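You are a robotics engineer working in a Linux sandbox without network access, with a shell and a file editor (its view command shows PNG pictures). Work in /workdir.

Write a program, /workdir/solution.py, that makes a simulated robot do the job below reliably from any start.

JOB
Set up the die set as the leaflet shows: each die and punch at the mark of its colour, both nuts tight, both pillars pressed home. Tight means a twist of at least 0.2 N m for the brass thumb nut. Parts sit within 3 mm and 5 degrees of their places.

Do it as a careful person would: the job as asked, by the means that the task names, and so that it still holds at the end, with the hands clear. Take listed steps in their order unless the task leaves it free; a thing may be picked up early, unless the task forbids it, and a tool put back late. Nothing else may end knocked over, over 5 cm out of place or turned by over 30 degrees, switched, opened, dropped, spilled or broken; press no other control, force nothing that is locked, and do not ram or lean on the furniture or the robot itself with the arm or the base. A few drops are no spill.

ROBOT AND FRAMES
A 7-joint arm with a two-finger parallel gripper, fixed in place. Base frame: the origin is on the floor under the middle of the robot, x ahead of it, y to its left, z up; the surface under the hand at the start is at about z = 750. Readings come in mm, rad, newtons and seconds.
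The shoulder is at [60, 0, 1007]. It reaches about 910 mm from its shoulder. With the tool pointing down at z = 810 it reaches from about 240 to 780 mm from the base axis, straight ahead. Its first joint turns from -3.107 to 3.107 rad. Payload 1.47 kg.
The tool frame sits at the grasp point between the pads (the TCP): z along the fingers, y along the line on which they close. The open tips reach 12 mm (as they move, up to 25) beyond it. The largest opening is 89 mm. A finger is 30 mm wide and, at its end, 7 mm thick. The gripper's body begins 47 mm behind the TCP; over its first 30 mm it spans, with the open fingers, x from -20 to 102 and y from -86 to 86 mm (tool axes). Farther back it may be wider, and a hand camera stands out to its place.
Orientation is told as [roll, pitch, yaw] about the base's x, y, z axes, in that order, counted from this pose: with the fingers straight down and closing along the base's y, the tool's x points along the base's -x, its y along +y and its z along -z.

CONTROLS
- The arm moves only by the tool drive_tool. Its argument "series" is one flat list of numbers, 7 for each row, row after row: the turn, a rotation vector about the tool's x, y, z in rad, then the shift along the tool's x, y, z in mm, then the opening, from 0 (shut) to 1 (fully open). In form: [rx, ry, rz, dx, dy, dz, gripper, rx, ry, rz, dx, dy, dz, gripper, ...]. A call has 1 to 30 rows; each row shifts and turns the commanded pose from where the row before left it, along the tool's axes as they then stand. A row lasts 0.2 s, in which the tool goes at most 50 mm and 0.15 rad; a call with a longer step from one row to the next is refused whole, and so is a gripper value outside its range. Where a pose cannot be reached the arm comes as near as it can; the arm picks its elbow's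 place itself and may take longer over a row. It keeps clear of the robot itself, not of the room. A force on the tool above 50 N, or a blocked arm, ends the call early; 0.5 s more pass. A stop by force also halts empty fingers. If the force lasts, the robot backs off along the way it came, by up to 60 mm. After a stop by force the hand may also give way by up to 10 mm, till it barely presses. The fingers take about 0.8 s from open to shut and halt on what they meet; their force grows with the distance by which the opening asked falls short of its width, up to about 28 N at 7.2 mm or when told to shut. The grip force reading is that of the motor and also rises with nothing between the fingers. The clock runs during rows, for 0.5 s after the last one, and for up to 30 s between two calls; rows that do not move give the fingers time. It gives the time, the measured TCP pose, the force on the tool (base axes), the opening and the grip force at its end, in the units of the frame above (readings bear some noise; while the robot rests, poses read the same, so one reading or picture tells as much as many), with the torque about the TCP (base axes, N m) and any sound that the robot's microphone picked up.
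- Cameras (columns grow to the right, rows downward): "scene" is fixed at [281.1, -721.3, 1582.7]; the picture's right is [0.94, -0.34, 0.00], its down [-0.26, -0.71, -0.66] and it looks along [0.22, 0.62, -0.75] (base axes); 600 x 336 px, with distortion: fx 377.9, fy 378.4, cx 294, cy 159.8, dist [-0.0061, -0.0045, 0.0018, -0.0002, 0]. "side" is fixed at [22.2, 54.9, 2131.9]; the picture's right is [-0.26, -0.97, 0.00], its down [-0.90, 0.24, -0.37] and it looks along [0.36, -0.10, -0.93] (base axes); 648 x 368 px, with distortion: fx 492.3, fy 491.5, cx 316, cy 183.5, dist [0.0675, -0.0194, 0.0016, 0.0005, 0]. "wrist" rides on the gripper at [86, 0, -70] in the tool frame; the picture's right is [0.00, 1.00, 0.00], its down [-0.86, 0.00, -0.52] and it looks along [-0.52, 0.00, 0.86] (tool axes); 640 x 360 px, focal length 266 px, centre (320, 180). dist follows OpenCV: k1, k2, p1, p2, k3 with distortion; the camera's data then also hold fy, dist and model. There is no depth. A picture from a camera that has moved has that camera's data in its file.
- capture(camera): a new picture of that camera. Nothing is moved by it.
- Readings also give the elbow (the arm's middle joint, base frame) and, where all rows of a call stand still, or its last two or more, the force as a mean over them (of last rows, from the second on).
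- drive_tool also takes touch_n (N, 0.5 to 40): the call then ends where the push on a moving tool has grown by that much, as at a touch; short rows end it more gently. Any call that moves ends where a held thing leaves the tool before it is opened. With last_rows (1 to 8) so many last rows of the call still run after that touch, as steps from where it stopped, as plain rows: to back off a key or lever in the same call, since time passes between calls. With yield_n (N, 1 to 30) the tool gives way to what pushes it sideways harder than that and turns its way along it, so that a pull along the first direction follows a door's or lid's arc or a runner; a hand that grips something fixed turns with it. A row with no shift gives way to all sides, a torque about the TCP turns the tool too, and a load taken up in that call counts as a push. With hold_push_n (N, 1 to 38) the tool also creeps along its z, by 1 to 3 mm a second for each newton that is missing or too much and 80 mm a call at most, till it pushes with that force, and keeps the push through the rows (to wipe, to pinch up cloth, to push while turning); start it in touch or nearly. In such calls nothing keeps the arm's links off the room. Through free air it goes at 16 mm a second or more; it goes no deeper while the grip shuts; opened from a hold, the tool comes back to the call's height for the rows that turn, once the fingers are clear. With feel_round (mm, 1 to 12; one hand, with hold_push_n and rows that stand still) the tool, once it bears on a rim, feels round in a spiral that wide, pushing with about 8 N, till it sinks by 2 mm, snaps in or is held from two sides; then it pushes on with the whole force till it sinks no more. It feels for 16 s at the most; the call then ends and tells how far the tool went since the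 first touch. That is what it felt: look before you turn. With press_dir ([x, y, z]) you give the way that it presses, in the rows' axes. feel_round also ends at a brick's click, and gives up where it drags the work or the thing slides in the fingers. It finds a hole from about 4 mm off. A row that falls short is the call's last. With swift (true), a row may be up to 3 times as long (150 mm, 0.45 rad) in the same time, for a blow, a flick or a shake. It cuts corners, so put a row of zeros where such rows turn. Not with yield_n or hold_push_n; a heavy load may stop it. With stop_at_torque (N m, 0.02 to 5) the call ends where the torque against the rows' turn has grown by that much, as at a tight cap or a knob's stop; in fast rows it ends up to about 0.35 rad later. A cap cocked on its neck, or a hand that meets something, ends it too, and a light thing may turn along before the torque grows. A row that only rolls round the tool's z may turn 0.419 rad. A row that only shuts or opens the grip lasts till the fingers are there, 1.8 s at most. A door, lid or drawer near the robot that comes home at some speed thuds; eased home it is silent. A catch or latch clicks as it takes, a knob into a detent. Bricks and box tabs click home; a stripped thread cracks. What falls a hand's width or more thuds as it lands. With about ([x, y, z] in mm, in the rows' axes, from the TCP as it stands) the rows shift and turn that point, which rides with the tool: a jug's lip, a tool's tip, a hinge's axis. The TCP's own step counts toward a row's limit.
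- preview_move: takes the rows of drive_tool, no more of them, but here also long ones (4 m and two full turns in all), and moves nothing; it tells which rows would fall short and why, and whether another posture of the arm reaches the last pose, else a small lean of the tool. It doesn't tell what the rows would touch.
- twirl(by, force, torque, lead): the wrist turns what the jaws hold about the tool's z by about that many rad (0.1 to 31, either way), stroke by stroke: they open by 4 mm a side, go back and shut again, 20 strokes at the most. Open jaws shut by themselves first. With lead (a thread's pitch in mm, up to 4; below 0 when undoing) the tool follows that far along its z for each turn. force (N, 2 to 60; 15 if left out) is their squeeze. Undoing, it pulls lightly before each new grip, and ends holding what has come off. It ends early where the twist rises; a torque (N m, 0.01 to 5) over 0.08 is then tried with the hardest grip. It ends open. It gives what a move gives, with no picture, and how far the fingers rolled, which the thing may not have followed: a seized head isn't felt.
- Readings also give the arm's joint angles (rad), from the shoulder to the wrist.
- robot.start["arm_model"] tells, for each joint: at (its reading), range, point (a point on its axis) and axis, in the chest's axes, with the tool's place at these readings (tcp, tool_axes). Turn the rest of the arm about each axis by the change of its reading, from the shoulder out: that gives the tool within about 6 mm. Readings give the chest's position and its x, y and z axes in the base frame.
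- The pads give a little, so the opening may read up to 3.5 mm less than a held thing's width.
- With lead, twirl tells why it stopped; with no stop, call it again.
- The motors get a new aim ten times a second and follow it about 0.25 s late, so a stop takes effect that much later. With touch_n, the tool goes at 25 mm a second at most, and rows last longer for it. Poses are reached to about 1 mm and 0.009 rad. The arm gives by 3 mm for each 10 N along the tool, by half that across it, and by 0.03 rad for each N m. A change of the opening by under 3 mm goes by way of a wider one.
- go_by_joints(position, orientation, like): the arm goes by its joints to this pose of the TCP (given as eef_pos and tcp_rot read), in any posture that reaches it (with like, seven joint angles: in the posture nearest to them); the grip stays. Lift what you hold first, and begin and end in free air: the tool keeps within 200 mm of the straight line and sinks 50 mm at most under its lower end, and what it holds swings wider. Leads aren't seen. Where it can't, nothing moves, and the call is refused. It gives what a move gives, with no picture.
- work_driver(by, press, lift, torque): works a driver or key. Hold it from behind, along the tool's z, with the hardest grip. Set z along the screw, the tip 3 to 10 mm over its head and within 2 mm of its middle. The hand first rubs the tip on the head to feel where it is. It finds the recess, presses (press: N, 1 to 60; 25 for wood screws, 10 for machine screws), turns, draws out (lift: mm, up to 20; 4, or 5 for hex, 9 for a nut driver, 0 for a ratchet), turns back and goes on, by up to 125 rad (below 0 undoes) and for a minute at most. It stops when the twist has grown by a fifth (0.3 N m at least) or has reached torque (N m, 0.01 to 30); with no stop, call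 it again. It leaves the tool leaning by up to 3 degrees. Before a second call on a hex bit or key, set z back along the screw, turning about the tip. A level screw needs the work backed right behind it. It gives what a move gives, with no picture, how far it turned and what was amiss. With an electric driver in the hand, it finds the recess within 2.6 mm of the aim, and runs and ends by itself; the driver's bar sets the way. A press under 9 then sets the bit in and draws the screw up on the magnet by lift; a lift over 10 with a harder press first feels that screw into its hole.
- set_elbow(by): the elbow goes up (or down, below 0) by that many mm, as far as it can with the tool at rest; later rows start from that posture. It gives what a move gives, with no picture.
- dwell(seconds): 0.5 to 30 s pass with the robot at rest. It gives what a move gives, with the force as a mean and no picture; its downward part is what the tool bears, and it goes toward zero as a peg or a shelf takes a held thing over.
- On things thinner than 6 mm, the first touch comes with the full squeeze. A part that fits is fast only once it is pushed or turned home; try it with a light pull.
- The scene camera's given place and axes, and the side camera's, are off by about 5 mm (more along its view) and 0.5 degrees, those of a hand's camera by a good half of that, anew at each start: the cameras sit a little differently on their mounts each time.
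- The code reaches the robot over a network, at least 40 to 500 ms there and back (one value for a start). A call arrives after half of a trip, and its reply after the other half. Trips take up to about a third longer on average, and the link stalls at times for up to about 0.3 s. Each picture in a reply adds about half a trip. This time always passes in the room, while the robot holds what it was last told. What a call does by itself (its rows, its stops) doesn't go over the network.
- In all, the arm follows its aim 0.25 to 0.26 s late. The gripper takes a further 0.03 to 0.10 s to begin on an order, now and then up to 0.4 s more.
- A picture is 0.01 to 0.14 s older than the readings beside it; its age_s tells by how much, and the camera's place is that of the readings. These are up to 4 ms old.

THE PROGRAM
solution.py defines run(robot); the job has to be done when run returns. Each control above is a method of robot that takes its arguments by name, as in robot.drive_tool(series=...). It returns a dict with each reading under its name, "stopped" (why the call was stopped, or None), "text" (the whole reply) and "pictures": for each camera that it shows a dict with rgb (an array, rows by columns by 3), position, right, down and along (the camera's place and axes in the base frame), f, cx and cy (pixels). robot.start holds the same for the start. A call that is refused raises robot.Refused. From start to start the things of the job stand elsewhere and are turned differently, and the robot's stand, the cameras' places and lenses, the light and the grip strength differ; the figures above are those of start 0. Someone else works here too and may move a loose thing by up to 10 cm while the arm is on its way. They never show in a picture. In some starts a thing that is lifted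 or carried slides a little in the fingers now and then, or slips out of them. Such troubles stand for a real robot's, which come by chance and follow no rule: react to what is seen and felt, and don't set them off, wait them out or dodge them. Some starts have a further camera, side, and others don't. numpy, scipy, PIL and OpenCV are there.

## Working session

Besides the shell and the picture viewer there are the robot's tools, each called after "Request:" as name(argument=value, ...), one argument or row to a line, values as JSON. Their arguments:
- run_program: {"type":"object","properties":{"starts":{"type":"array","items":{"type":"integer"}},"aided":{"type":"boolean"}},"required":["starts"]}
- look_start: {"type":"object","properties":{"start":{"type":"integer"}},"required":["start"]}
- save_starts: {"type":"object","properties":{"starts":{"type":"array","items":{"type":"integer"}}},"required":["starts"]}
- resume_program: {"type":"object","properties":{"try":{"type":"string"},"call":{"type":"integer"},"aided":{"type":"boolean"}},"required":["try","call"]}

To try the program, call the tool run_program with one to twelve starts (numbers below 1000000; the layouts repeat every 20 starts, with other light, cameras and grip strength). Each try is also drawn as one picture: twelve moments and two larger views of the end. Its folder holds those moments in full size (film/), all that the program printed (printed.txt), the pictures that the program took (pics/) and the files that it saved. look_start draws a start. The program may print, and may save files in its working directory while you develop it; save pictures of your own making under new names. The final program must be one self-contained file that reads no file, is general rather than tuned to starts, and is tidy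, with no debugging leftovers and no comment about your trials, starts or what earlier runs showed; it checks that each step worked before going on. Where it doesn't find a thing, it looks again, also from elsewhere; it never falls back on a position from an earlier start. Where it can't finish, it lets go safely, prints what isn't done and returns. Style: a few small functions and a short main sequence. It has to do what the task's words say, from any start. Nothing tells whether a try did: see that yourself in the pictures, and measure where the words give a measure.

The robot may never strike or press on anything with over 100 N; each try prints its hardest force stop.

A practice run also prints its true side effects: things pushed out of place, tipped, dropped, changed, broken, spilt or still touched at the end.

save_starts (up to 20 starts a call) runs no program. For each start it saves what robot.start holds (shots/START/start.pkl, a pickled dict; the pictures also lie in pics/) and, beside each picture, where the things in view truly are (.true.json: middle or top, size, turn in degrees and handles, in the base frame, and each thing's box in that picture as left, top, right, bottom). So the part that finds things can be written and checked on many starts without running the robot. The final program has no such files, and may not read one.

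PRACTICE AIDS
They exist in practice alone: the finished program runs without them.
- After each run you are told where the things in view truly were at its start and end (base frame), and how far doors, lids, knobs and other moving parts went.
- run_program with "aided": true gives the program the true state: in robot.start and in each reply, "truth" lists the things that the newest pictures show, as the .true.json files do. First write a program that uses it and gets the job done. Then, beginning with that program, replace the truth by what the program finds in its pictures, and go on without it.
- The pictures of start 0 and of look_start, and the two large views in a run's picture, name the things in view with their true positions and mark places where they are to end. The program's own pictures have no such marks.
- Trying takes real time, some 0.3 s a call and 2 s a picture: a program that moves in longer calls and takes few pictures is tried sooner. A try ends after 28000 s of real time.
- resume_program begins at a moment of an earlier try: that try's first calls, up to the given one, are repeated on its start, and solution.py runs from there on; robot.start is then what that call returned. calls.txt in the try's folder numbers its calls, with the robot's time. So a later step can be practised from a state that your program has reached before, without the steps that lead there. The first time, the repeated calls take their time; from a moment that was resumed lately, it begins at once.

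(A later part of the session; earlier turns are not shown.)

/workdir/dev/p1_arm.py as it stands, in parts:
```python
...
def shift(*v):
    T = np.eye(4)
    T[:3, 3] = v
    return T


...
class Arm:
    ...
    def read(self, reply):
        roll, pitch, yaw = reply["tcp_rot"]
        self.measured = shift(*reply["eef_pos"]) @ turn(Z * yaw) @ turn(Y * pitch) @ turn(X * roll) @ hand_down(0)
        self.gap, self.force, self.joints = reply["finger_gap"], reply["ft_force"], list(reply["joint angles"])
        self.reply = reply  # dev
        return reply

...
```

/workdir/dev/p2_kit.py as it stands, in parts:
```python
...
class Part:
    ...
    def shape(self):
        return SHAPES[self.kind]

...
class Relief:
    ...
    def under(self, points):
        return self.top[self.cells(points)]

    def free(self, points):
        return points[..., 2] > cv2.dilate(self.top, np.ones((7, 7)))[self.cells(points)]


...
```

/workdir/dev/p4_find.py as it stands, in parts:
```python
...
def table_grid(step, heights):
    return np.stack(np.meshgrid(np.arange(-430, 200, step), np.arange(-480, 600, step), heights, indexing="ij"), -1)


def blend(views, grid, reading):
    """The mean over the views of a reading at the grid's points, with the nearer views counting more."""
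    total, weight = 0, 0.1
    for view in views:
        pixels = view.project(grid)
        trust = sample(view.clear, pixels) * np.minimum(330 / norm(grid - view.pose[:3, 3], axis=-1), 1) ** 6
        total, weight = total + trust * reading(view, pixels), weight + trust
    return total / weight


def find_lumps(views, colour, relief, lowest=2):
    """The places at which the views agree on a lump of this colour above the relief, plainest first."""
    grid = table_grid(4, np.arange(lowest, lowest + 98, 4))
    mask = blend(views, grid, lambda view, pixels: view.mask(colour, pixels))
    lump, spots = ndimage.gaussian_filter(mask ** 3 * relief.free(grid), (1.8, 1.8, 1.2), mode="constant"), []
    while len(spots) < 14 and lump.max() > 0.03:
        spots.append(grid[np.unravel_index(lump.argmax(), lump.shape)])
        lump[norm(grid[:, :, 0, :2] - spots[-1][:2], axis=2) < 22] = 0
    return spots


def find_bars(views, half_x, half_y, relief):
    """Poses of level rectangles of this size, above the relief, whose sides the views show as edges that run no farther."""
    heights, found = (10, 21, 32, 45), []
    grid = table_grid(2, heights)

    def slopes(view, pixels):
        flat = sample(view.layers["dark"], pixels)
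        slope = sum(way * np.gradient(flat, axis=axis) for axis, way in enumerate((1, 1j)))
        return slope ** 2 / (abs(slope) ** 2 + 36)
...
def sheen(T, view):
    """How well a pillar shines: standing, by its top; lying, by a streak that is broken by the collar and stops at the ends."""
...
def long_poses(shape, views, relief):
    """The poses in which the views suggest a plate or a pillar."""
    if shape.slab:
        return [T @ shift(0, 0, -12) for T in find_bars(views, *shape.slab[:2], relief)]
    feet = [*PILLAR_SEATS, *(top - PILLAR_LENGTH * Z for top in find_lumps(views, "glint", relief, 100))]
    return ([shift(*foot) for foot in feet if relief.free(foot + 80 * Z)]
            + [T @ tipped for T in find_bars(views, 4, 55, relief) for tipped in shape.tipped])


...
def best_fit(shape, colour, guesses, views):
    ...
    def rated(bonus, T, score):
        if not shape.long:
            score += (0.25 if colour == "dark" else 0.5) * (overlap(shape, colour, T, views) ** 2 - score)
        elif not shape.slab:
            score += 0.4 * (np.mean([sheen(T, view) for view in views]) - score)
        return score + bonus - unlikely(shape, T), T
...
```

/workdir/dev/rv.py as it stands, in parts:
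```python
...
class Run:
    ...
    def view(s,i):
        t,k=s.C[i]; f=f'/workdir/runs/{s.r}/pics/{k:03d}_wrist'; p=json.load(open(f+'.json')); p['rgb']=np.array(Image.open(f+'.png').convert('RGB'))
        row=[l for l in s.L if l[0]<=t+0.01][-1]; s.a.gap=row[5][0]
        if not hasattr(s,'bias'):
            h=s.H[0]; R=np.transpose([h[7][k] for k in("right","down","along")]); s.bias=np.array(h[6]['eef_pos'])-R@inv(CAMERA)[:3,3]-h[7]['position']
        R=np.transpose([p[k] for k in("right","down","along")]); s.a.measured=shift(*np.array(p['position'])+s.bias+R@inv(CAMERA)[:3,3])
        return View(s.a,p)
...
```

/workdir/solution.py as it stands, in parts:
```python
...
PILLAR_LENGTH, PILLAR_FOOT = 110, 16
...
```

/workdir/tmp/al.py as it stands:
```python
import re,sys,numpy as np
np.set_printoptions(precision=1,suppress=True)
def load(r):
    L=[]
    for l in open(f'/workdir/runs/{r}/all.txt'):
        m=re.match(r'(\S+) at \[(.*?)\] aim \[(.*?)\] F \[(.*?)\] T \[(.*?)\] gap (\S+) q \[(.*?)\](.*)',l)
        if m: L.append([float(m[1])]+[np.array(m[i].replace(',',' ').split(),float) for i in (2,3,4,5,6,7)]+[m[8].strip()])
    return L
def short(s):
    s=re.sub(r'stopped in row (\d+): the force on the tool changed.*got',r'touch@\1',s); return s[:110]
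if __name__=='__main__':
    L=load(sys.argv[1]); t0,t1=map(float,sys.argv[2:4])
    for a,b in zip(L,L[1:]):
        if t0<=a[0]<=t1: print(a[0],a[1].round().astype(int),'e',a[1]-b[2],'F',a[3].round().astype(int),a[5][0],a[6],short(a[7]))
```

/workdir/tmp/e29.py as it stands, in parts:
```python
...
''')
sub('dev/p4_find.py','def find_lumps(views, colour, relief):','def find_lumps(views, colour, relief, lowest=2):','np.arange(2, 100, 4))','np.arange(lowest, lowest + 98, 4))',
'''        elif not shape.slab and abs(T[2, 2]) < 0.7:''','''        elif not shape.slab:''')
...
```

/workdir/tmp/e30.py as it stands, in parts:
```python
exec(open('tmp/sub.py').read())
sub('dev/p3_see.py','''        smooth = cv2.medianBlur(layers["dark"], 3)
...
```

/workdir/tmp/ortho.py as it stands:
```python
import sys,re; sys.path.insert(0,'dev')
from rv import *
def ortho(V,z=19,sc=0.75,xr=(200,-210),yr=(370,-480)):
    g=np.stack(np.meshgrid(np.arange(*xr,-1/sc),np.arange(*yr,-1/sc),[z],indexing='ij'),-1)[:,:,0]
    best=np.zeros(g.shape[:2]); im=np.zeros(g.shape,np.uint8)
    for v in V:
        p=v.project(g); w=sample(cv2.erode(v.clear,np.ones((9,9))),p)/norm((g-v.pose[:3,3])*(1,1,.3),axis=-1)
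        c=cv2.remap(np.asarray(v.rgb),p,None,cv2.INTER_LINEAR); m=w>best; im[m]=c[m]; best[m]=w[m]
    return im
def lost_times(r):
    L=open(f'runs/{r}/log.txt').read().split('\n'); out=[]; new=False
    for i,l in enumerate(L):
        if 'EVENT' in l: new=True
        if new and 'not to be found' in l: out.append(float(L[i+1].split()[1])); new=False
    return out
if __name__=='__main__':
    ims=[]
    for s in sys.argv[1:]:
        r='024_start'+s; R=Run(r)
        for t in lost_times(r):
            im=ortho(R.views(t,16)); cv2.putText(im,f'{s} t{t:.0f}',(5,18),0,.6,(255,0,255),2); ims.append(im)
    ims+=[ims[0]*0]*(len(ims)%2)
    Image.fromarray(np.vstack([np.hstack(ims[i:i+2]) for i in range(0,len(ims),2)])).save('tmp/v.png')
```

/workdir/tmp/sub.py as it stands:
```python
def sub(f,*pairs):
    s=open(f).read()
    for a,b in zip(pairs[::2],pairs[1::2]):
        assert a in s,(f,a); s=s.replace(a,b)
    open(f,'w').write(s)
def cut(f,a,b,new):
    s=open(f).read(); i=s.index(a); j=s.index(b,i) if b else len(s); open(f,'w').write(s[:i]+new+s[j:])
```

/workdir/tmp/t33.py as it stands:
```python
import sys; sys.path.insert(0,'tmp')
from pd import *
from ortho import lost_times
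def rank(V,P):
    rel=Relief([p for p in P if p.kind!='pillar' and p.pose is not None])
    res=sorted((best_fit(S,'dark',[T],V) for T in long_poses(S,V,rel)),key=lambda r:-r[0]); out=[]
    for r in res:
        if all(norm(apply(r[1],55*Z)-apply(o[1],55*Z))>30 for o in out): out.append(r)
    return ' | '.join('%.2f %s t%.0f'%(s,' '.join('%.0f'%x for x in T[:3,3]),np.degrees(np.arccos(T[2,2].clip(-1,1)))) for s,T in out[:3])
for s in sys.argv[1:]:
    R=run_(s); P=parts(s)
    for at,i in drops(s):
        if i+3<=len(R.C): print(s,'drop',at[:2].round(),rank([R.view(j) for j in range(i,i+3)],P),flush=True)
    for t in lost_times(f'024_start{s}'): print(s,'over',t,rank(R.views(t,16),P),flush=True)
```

View /workdir/tmp/v.png

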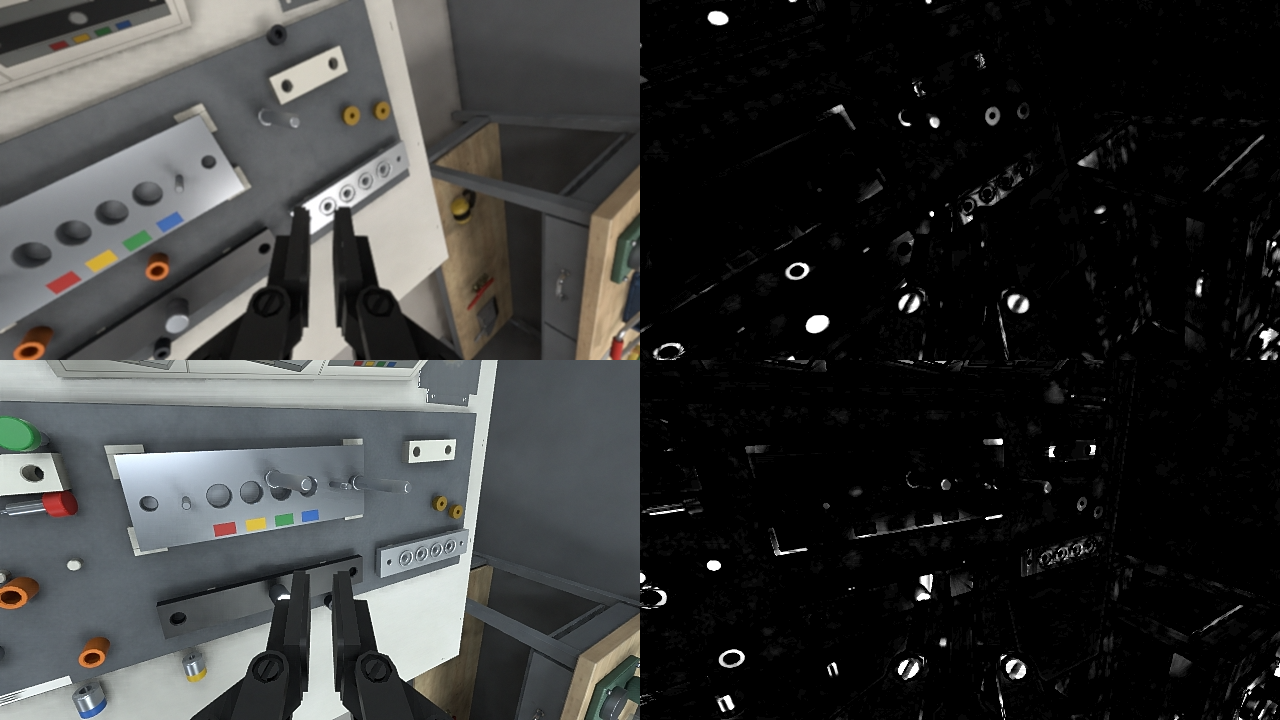

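```bash
cd /workdir && cat > tmp/e31.py <<'EOF'
exec(open('tmp/sub.py').read())
sub('dev/p4_find.py','def blend(views, grid, reading):','def blend(views, grid, reading, doubt=0.1):','total, weight = 0, 0.1','total, weight = 0, doubt')
cut('dev/p4_find.py','def find_lumps(','def find_bars(','''def peaks(values, grid):
    """The grid's points where the values are highest, no two above or next to one another."""
    spots = []
    while len(spots) < 14 and values.max() > 0.03:
        spots.append(grid[np.unravel_index(values.argmax(), values.shape)])
        values[norm(grid[:, :, 0, :2] - spots[-1][:2], axis=2) < 22] = 0
    return spots


def find_lumps(views, colour, relief):
    """The places at which the views agree on a lump of this colour above the relief, plainest first."""
    grid = table_grid(4, np.arange(2, 100, 4))
    mask = blend(views, grid, lambda view, pixels: view.mask(colour, pixels))
    return peaks(ndimage.gaussian_filter(mask ** 3 * relief.free(grid), (1.8, 1.8, 1.2), mode="constant"), grid)


def find_posts(views, relief):
    """The places on the relief over which the views agree on the bright top of a standing pillar."""
    feet = table_grid(2, [-3.0, 0.0])
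    feet[..., 2] += relief.under(feet)
    mask = blend(views, feet + PILLAR_LENGTH * Z, lambda view, pixels: view.mask("glint", pixels), doubt=2)
    return peaks(ndimage.gaussian_filter(mask, (1, 1, 0)), feet)


''')
sub('dev/p4_find.py','''    feet = [*PILLAR_SEATS, *(top - PILLAR_LENGTH * Z for top in find_lumps(views, "glint", relief, 100))]
    return ([shift(*foot) for foot in feet if relief.free(foot + 80 * Z)]
            + [T @ tipped for T in find_bars(views, 4, 55, relief) for tipped in shape.tipped])
''','''    standing = [shift(*foot) for foot in [*PILLAR_SEATS + 4 * Z, *find_posts(views, relief)] if relief.free(foot + 80 * Z)]
    return standing + [T @ tipped for T in find_bars(views, 4, 55, relief) for tipped in shape.tipped]
''','np.mean([sheen(T, view) for view in views])','sum(sheen(T, view) for view in views) / max(3, len(views))')
EOF
python3 tmp/e31.py; (OMP_NUM_THREADS=1 timeout 570 python3 tmp/t33.py 63 72 83 84 85 > tmp/a.txt 2>&1 &); OMP_NUM_THREADS=1 timeout 570 python3 tmp/t33.py 86 87 88 89 90 > tmp/b.txt 2>&1; sleep 20; cat tmp/a.txt tmp/b.txt
```

```text
63 drop [  15. -204.] 0.83 15 -204 12 t0 | 0.44 -37 30 22 t3 | 0.40 -48 113 13 t7
63 over 561.7 0.58 15 -204 12 t0 | 0.52 0 121 21 t0 | 0.42 132 -108 5 t6
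72 drop [  23. -248.] 0.81 24 -248 27 t0 | 0.55 0 116 24 t0 | 0.39 109 -36 0 t0
72 drop [11.  2.] 0.74 14 2 36 t0 | 0.60 0 -123 29 t0 | 0.38 101 123 0 t0
72 drop [  10. -176.] 0.70 11 -176 12 t0 | 0.61 14 2 37 t0 | 0.44 103 -395 11 t92
72 over 541.5 0.60 23 -248 28 t0 | 0.55 0 122 20 t1 | 0.40 116 10 -4 t2
72 over 1150.2 0.52 14 2 36 t0 | 0.46 0 -123 24 t0 | 0.40 -54 362 18 t6
72 over 1999.7 0.74 12 -176 12 t0 | 0.54 14 2 36 t0 | 0.39 112 -26 0 t0
83 drop [  35. -315.] 0.60 7 -373 21 t88 | 0.43 152 -138 12 t82 | 0.39 -34 -316 4 t4
83 drop [  2. 106.] 0.73 5 106 36 t0 | 0.43 1 -125 26 t1 | 0.37 -21 276 16 t5
83 drop [  12. -189.] 0.81 12 -189 12 t0 | 0.56 5 108 35 t0 | 0.41 133 7 1 t6
83 over 879.9 0.55 5 106 36 t0 | 0.53 -0 -121 28 t0 | 0.46 133 -107 5 t7
84 drop [ 20. -84.] 0.64 18 -87 33 t1 | 0.60 35 -245 12 t0 | 0.45 149 103 36 t92
84 drop [   4. -143.] 0.70 4 -153 23 t92 | 0.64 20 -84 34 t0 | 0.51 -41 130 14 t5
84 drop [  31. -295.] 0.57 18 -279 23 t92 | 0.44 -50 -317 5 t4 | 0.34 17 -312 8 t0
84 over 382.7 0.62 35 -245 12 t0 | 0.40 -71 273 7 t0 | 0.33 -72 311 10 t0
84 over 1316.9 0.42 -67 261 7 t7 | 0.35 -22 -159 15 t0 | 0.33 -23 247 7 t0
85 drop [  26. -155.] 0.62 30 -158 19 t76 | 0.58 35 -314 12 t0 | 0.47 23 -189 0 t0
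85 drop [  14. -202.] 0.82 15 -200 12 t0 | 0.51 1 125 28 t0 | 0.50 -39 67 17 t8
85 drop [  30. -187.] 0.85 31 -187 12 t0 | 0.46 26 -206 33 t84 | 0.41 -41 74 16 t8
85 over 515.4 0.62 15 -201 12 t0 | 0.53 0 122 29 t2 | 0.39 -72 275 8 t0
86 drop [   0. -122.] 0.86 0 -122 29 t0 | 0.58 1 121 21 t2 | 0.38 130 -24 -1 t6
86 drop [12. -5.] 0.77 15 -5 35 t0 | 0.62 -0 -122 29 t0 | 0.41 -12 230 12 t0
86 drop [   0. -124.] 0.73 15 -4 36 t0 | 0.58 -2 -105 30 t3 | 0.42 126 -18 0 t0
86 over 636.8 0.36 -71 265 7 t5 | 0.30 123 16 0 t0 | 0.30 120 151 0 t0
86 over 1525.7 0.37 -70 203 7 t0 | 0.37 -73 275 6 t0 | 0.33 -14 408 0 t0
87 drop [  35. -315.] 0.71 35 -315 12 t0 | 0.38 123 -93 -1 t0 | 0.35 63 -148 33 t92
87 drop [ 8. 36.] 0.65 7 37 36 t0 | 0.56 -0 -122 28 t1 | 0.38 155 -103 11 t81
87 drop [  16. -212.] 0.76 15 -211 12 t0 | 0.68 7 37 35 t0 | 0.37 -38 28 23 t3
87 over 671.6 0.54 7 36 37 t0 | 0.49 -1 -123 24 t1 | 0.46 122 -97 5 t0
87 over 1379.2 0.63 15 -211 12 t0 | 0.54 7 37 36 t0 | 0.38 129 -17 0 t0
88 drop [  32. -298.] 0.80 32 -297 27 t0 | 0.35 -120 -280 38 t92 | 0.35 36 -314 0 t0
88 over 457.9 0.58 32 -297 29 t0 | 0.53 0 122 22 t2 | 0.41 -71 277 7 t0
89 drop [   0. -122.] 0.64 6 -156 23 t92 | 0.64 1 123 21 t0 | 0.46 -43 144 12 t0
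89 drop [  30. -187.] 0.83 0 -121 27 t2 | 0.62 28 -221 23 t92 | 0.45 115 5 0 t0
90 drop [  0. 121.] 0.59 20 173 15 t85 | 0.44 -143 225 8 t0 | 0.37 -13 290 6 t0
90 drop [  31. -295.] 0.78 30 -296 27 t0 | 0.42 -160 -285 23 t92 | 0.34 36 -315 -3 t2
90 drop [  0. 122.] 0.64 0 122 31 t6 | 0.49 -183 350 23 t92 | 0.44 -138 223 2 t0
90 over 589.8 0.54 30 -296 29 t1 | 0.47 -0 122 30 t0 | 0.43 125 -99 5 t6
90 over 1335.3 0.58 30 -295 29 t0 | 0.58 0 122 33 t6 | 0.40 117 -17 0 t0
```

```bash
cd /workdir && python3 tmp/al.py 024_start89 688 712 | cut -c1-140; echo; python3 tmp/al.py 024_start88 944 958 | cut -c1-140; echo; python3 tmp/al.py 024_start86 570 600 | cut -c1-140; grep -o "mean[a-z _]*" -rh runs/009*/ 2>/dev/null | sort | uniq -c
```

```text
688.8 [   0 -123  102] e [ 0.5  1.4 -0.5] F [ 0  3 -1] 14.0 [-0.1  0.7 -0.3  1.4  0.3  1.1 -0.5] 
690.5 [  -1 -124  132] e [-0.2  0.2 -0.1] F [ 0  0 -1] 14.0 [-0.1  0.7 -0.3  1.3  0.2  1.1 -0.5] 
693.1 [   7 -210  200] e [ 0.  -0.9 -0.4] F [ 0  0 -1] 14.0 [-0.3  0.9 -0.3  0.8  0.3  1.5 -0.6] 
695.0 [  16 -214  191] e [ 0.  -1.2 -1.4] F [-1 -1 -1] 14.0 [-0.3  1.  -0.3  0.7  0.3  1.5 -0.5] 
696.0 [  17 -212  192] e [0.2 0.2 0.3] F [ 1  0 -2] 14.0 [-0.3  1.  -0.3  0.7  0.3  1.5 -0.5] 
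697.8 [  17 -212  192] e [0.3 0.2 0.1] F [ 0 -1  0] 18.2 [-0.3  1.  -0.3  0.7  0.3  1.5 -0.5] ['heard: thud']
699.7 [  14 -212  225] e [-2.7  0.2 -7.4] F [ 0 -1  1] 18.2 [-0.4  1.1 -0.3  0.4  0.3  1.7 -0.5] 
700.9 [  12 -212  229] e [0. 0. 0.] F [0 0 0] 18.2 [-0.4  1.1 -0.3  0.3  0.3  1.7 -0.5] 
702.0 [  11 -213  229] e [-0.5 -0.5  0. ] F [ 0  0 -1] 18.2 [-0.4  1.1 -0.3  0.3  0.3  1.7 -0.5] 
703.1 [  10 -212  234] e [0. 0. 0.] F [-1 -1  1] 18.2 [-0.4  1.1 -0.3  0.4  0.2  1.7 -0.5] 
704.0 [  10 -212  234] e [ 0.  -0.1  0.3] F [0 0 0] 18.2 [-0.4  1.1 -0.3  0.4  0.2  1.7 -0.5] 
705.1 [  10 -211  237] e [0. 0. 0.] F [-1  0  0] 18.2 [-0.4  1.  -0.3  0.4  0.2  1.7 -0.5] 
706.4 [   9 -211  237] e [-0.1 -0.3  0.1] F [ 0 -1  0] 18.2 [-0.4  1.  -0.3  0.4  0.2  1.7 -0.5] 
707.5 [   8 -211  242] e [0. 0. 0.] F [ 1 -1 -1] 18.2 [-0.4  1.1 -0.3  0.4  0.2  1.7 -0.5] 
708.6 [   8 -210  242] e [0.2 0.3 0. ] F [ 0  0 -1] 18.2 [-0.4  1.  -0.3  0.4  0.2  1.7 -0.5] 
710.0 [   6 -209  246] e [0. 0. 0.] F [0 0 0] 18.2 [-0.4  1.  -0.3  0.4  0.2  1.7 -0.5] 
711.2 [   6 -209  246] e [ 0.  -0.2  0.1] F [0 0 0] 18.2 [-0.4  1.  -0.3  0.4  0.2  1.7 -0.5] 

944.1 [  0 124 132] e [-0.4  0.5  0.4] F [ 0  0 -2] 13.7 [ 0.   0.5  0.1  1.6 -0.1  1.1  0.2] 
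948.8 [  26 -224  214] e [ 1.5 -0.5 -1.1] F [ 1  0 -2] 13.7 [-0.4  0.9 -0.   0.7  0.   1.5 -0.4] 
951.2 [  35 -228  191] e [ 1.5 -1.  -0.8] F [ 0  0 -3] 13.7 [-0.4  0.9  0.   0.7 -0.   1.5 -0.4] 
952.0 [  34 -227  191] e [ 0.6  0.2 -0.8] F [ 0  0 -1] 13.7 [-0.4  0.9  0.   0.7 -0.   1.5 -0.4] 
953.5 [  33 -227  192] e [ 0.1 -0.1  0.1] F [1 0 0] 17.9 [-0.4  0.9  0.   0.7 -0.   1.5 -0.4] 
955.1 [  33 -227  219] e [0. 0. 0.] F [-1  0  0] 17.9 [-0.4  1.1  0.   0.3 -0.   1.7 -0.4] 
955.9 [  33 -227  219] e [-0.1  0.   0.1] F [ 1  0 -1] 17.9 [-0.4  1.1  0.   0.3 -0.   1.7 -0.4] 
956.9 [  32 -226  224] e [0. 0. 0.] F [-1  0  0] 17.9 [-0.4  1.1  0.   0.4 -0.   1.7 -0.4] 
957.8 [  32 -226  224] e [ 0.1  0.  -0.1] F [ 0  1 -1] 17.9 [-0.4  1.1  0.   0.4 -0.   1.7 -0.4] 

570.6 [-166   94  210] e [-0.7 -1.9  0.4] F [-1  0  0] 10.1 [ 0.1 -0.3 -0.   2.4 -0.   0.7 -0. ] 
574.0 [-166  -89  206] e [-1.6  0.8 -3.4] F [0 0 0] 10.1 [-0.1 -0.2 -0.2  2.4 -0.1  0.7  0. ] 
575.6 [-165  -89  206] e [-0.9  0.7 -2.9] F [0 0 0] 10.1 [-0.1 -0.2 -0.2  2.4 -0.1  0.7  0. ] 
576.7 [-164  -90  209] e [ 0.2 -0.6  0. ] F [ 0  0 -1] 10.1 [-0.1 -0.2 -0.2  2.4 -0.1  0.7  0. ] 
580.0 [-160 -281  210] e [-1.8 -2.   0.4] F [ 0  0 -1] 10.1 [-0.3  0.1 -0.4  2.   0.1  0.8 -0. ] 
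581.1 [-160 -280  210] e [-1.4 -1.5  0.8] F [-1  1  0] 10.1 [-0.3  0.1 -0.4  2.   0.1  0.8 -0. ] 
582.9 [-160 -280  210] e [-1.4 -1.5  0.8] F [ 0  0 -1] 10.1 [-0.3  0.1 -0.4  2.   0.1  0.8 -0. ] 
585.8 [-276 -243  209] e [ 0.7  0.  -2.7] F [ 0  1 -1] 10.1 [-0.3 -0.2 -0.4  2.2 -0.1  1.   0.1] 
587.1 [-276 -243  209] e [ 0.7  0.  -2.7] F [ 1  0 -1] 10.1 [-0.3 -0.2 -0.4  2.2 -0.1  1.   0.1] 
588.7 [-276 -243  209] e [ 0.7  0.  -2.7] F [0 0 0] 10.1 [-0.3 -0.2 -0.4  2.2 -0.1  1.   0.1] 
591.9 [-278  -71  212] e [-2.5  0.8 -0.5] F [0 0 0] 10.1 [-0.1 -0.5 -0.2  2.5 -0.1  1.   0.1] 
593.5 [-278  -71  212] e [-2.2  0.3 -0.2] F [1 0 0] 10.1 [-0.1 -0.5 -0.2  2.5 -0.1  1.   0.1] 
596.7 [-278  100  212] e [-2.8 -0.4 -0.5] F [0 0 1] 10.1 [ 0.1 -0.5  0.   2.6  0.   1.  -0. ] 
598.5 [-278  100  212] e [-2.7 -0.7 -0.4] F [ 0 -1  0] 10.1 [ 0.1 -0.5  0.   2.6  0.   1.  -0. ] 
      6 mean
     69 mean force
```

```bash
cd /workdir; ls dev tmp | head -150; wc -l dev/p*.py; cat dev/build.sh
```

```text
dev:
build.sh
collect.py
data.py
geo.py
lib0.py
mock.py
mont.py
off.py
p1_arm.py
p2_kit.py
p3_see.py
p4_find.py
p5_plan.py
p6_cell.py
p7_job.py
rv.py
sim.py
x_cmd.py
x_collect.py
x_drop.py
x_log.py
x_phys.py
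x_pil.py
x_relieve.py
x_tw.py

tmp:
a.png
a.txt
al.py
b.png
b.txt
c.py
cal.py
dev_bak18
dev_bak23
dr.py
e24.py
e25.py
e26.py
e27.py
e28.py
e29.py
e30.py
e31.py
ev.sh
he0.npy
j.py
j2.py
kin.py
lay0.pkl
lay1.pkl
lay11.pkl
lay12.pkl
lay14.pkl
lay15.pkl
lay16.pkl
lay17.pkl
lay18.pkl
lay19.pkl
lay2.pkl
lay3.pkl
lay4.pkl
lay5.pkl
lay6.pkl
lay7.pkl
lay8.pkl
lay9.pkl
leaf0.pkl
leaf1.pkl
leaf11.pkl
leaf12.pkl
leaf14.pkl
leaf15.pkl
leaf16.pkl
leaf17.pkl
leaf18.pkl
leaf19.pkl
leaf2.pkl
leaf3.pkl
leaf4.pkl
leaf5.pkl
leaf6.pkl
leaf7.pkl
leaf8.pkl
leaf9.pkl
leaflets.pkl
lg.sh
log.txt
mock.txt
o.py
o1.txt
o2.py
o2.txt
o3.py
ortho.py
pd.py
pv.py
sp.py
sub.py
sum.py
sum.txt
t1.py
t10.py
t11.py
t12.py
t13.py
t2.py
t20.py
t21.py
t22.py
t3.py
t30.py
t31.py
t32.py
t33.py
t34.py
t4.py
t5.py
t6.py
t7.py
t8.py
t9.py
tr.sh
v.png
v.py
v2.py
v3.py
w0.png
w10.png
  234 dev/p1_arm.py
  165 dev/p2_kit.py
  185 dev/p3_see.py
  188 dev/p4_find.py
  164 dev/p5_plan.py
  176 dev/p6_cell.py
  200 dev/p7_job.py
 1312 total
#!/bin/bash
# build.sh final | dev | x_NAME
cd /workdir
if [ "$1" = final ]; then cat dev/p[0-9]*.py | grep -v '# dev$' > solution.py
elif [ "$1" = dev ]; then cat dev/p[0-9]*.py dev/x_log.py > solution.py
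else cat dev/p[0-9]*.py dev/x_log.py dev/$1.py > solution.py; fi
python3 -m py_compile solution.py && wc -l solution.py; rm -rf __pycache__
```

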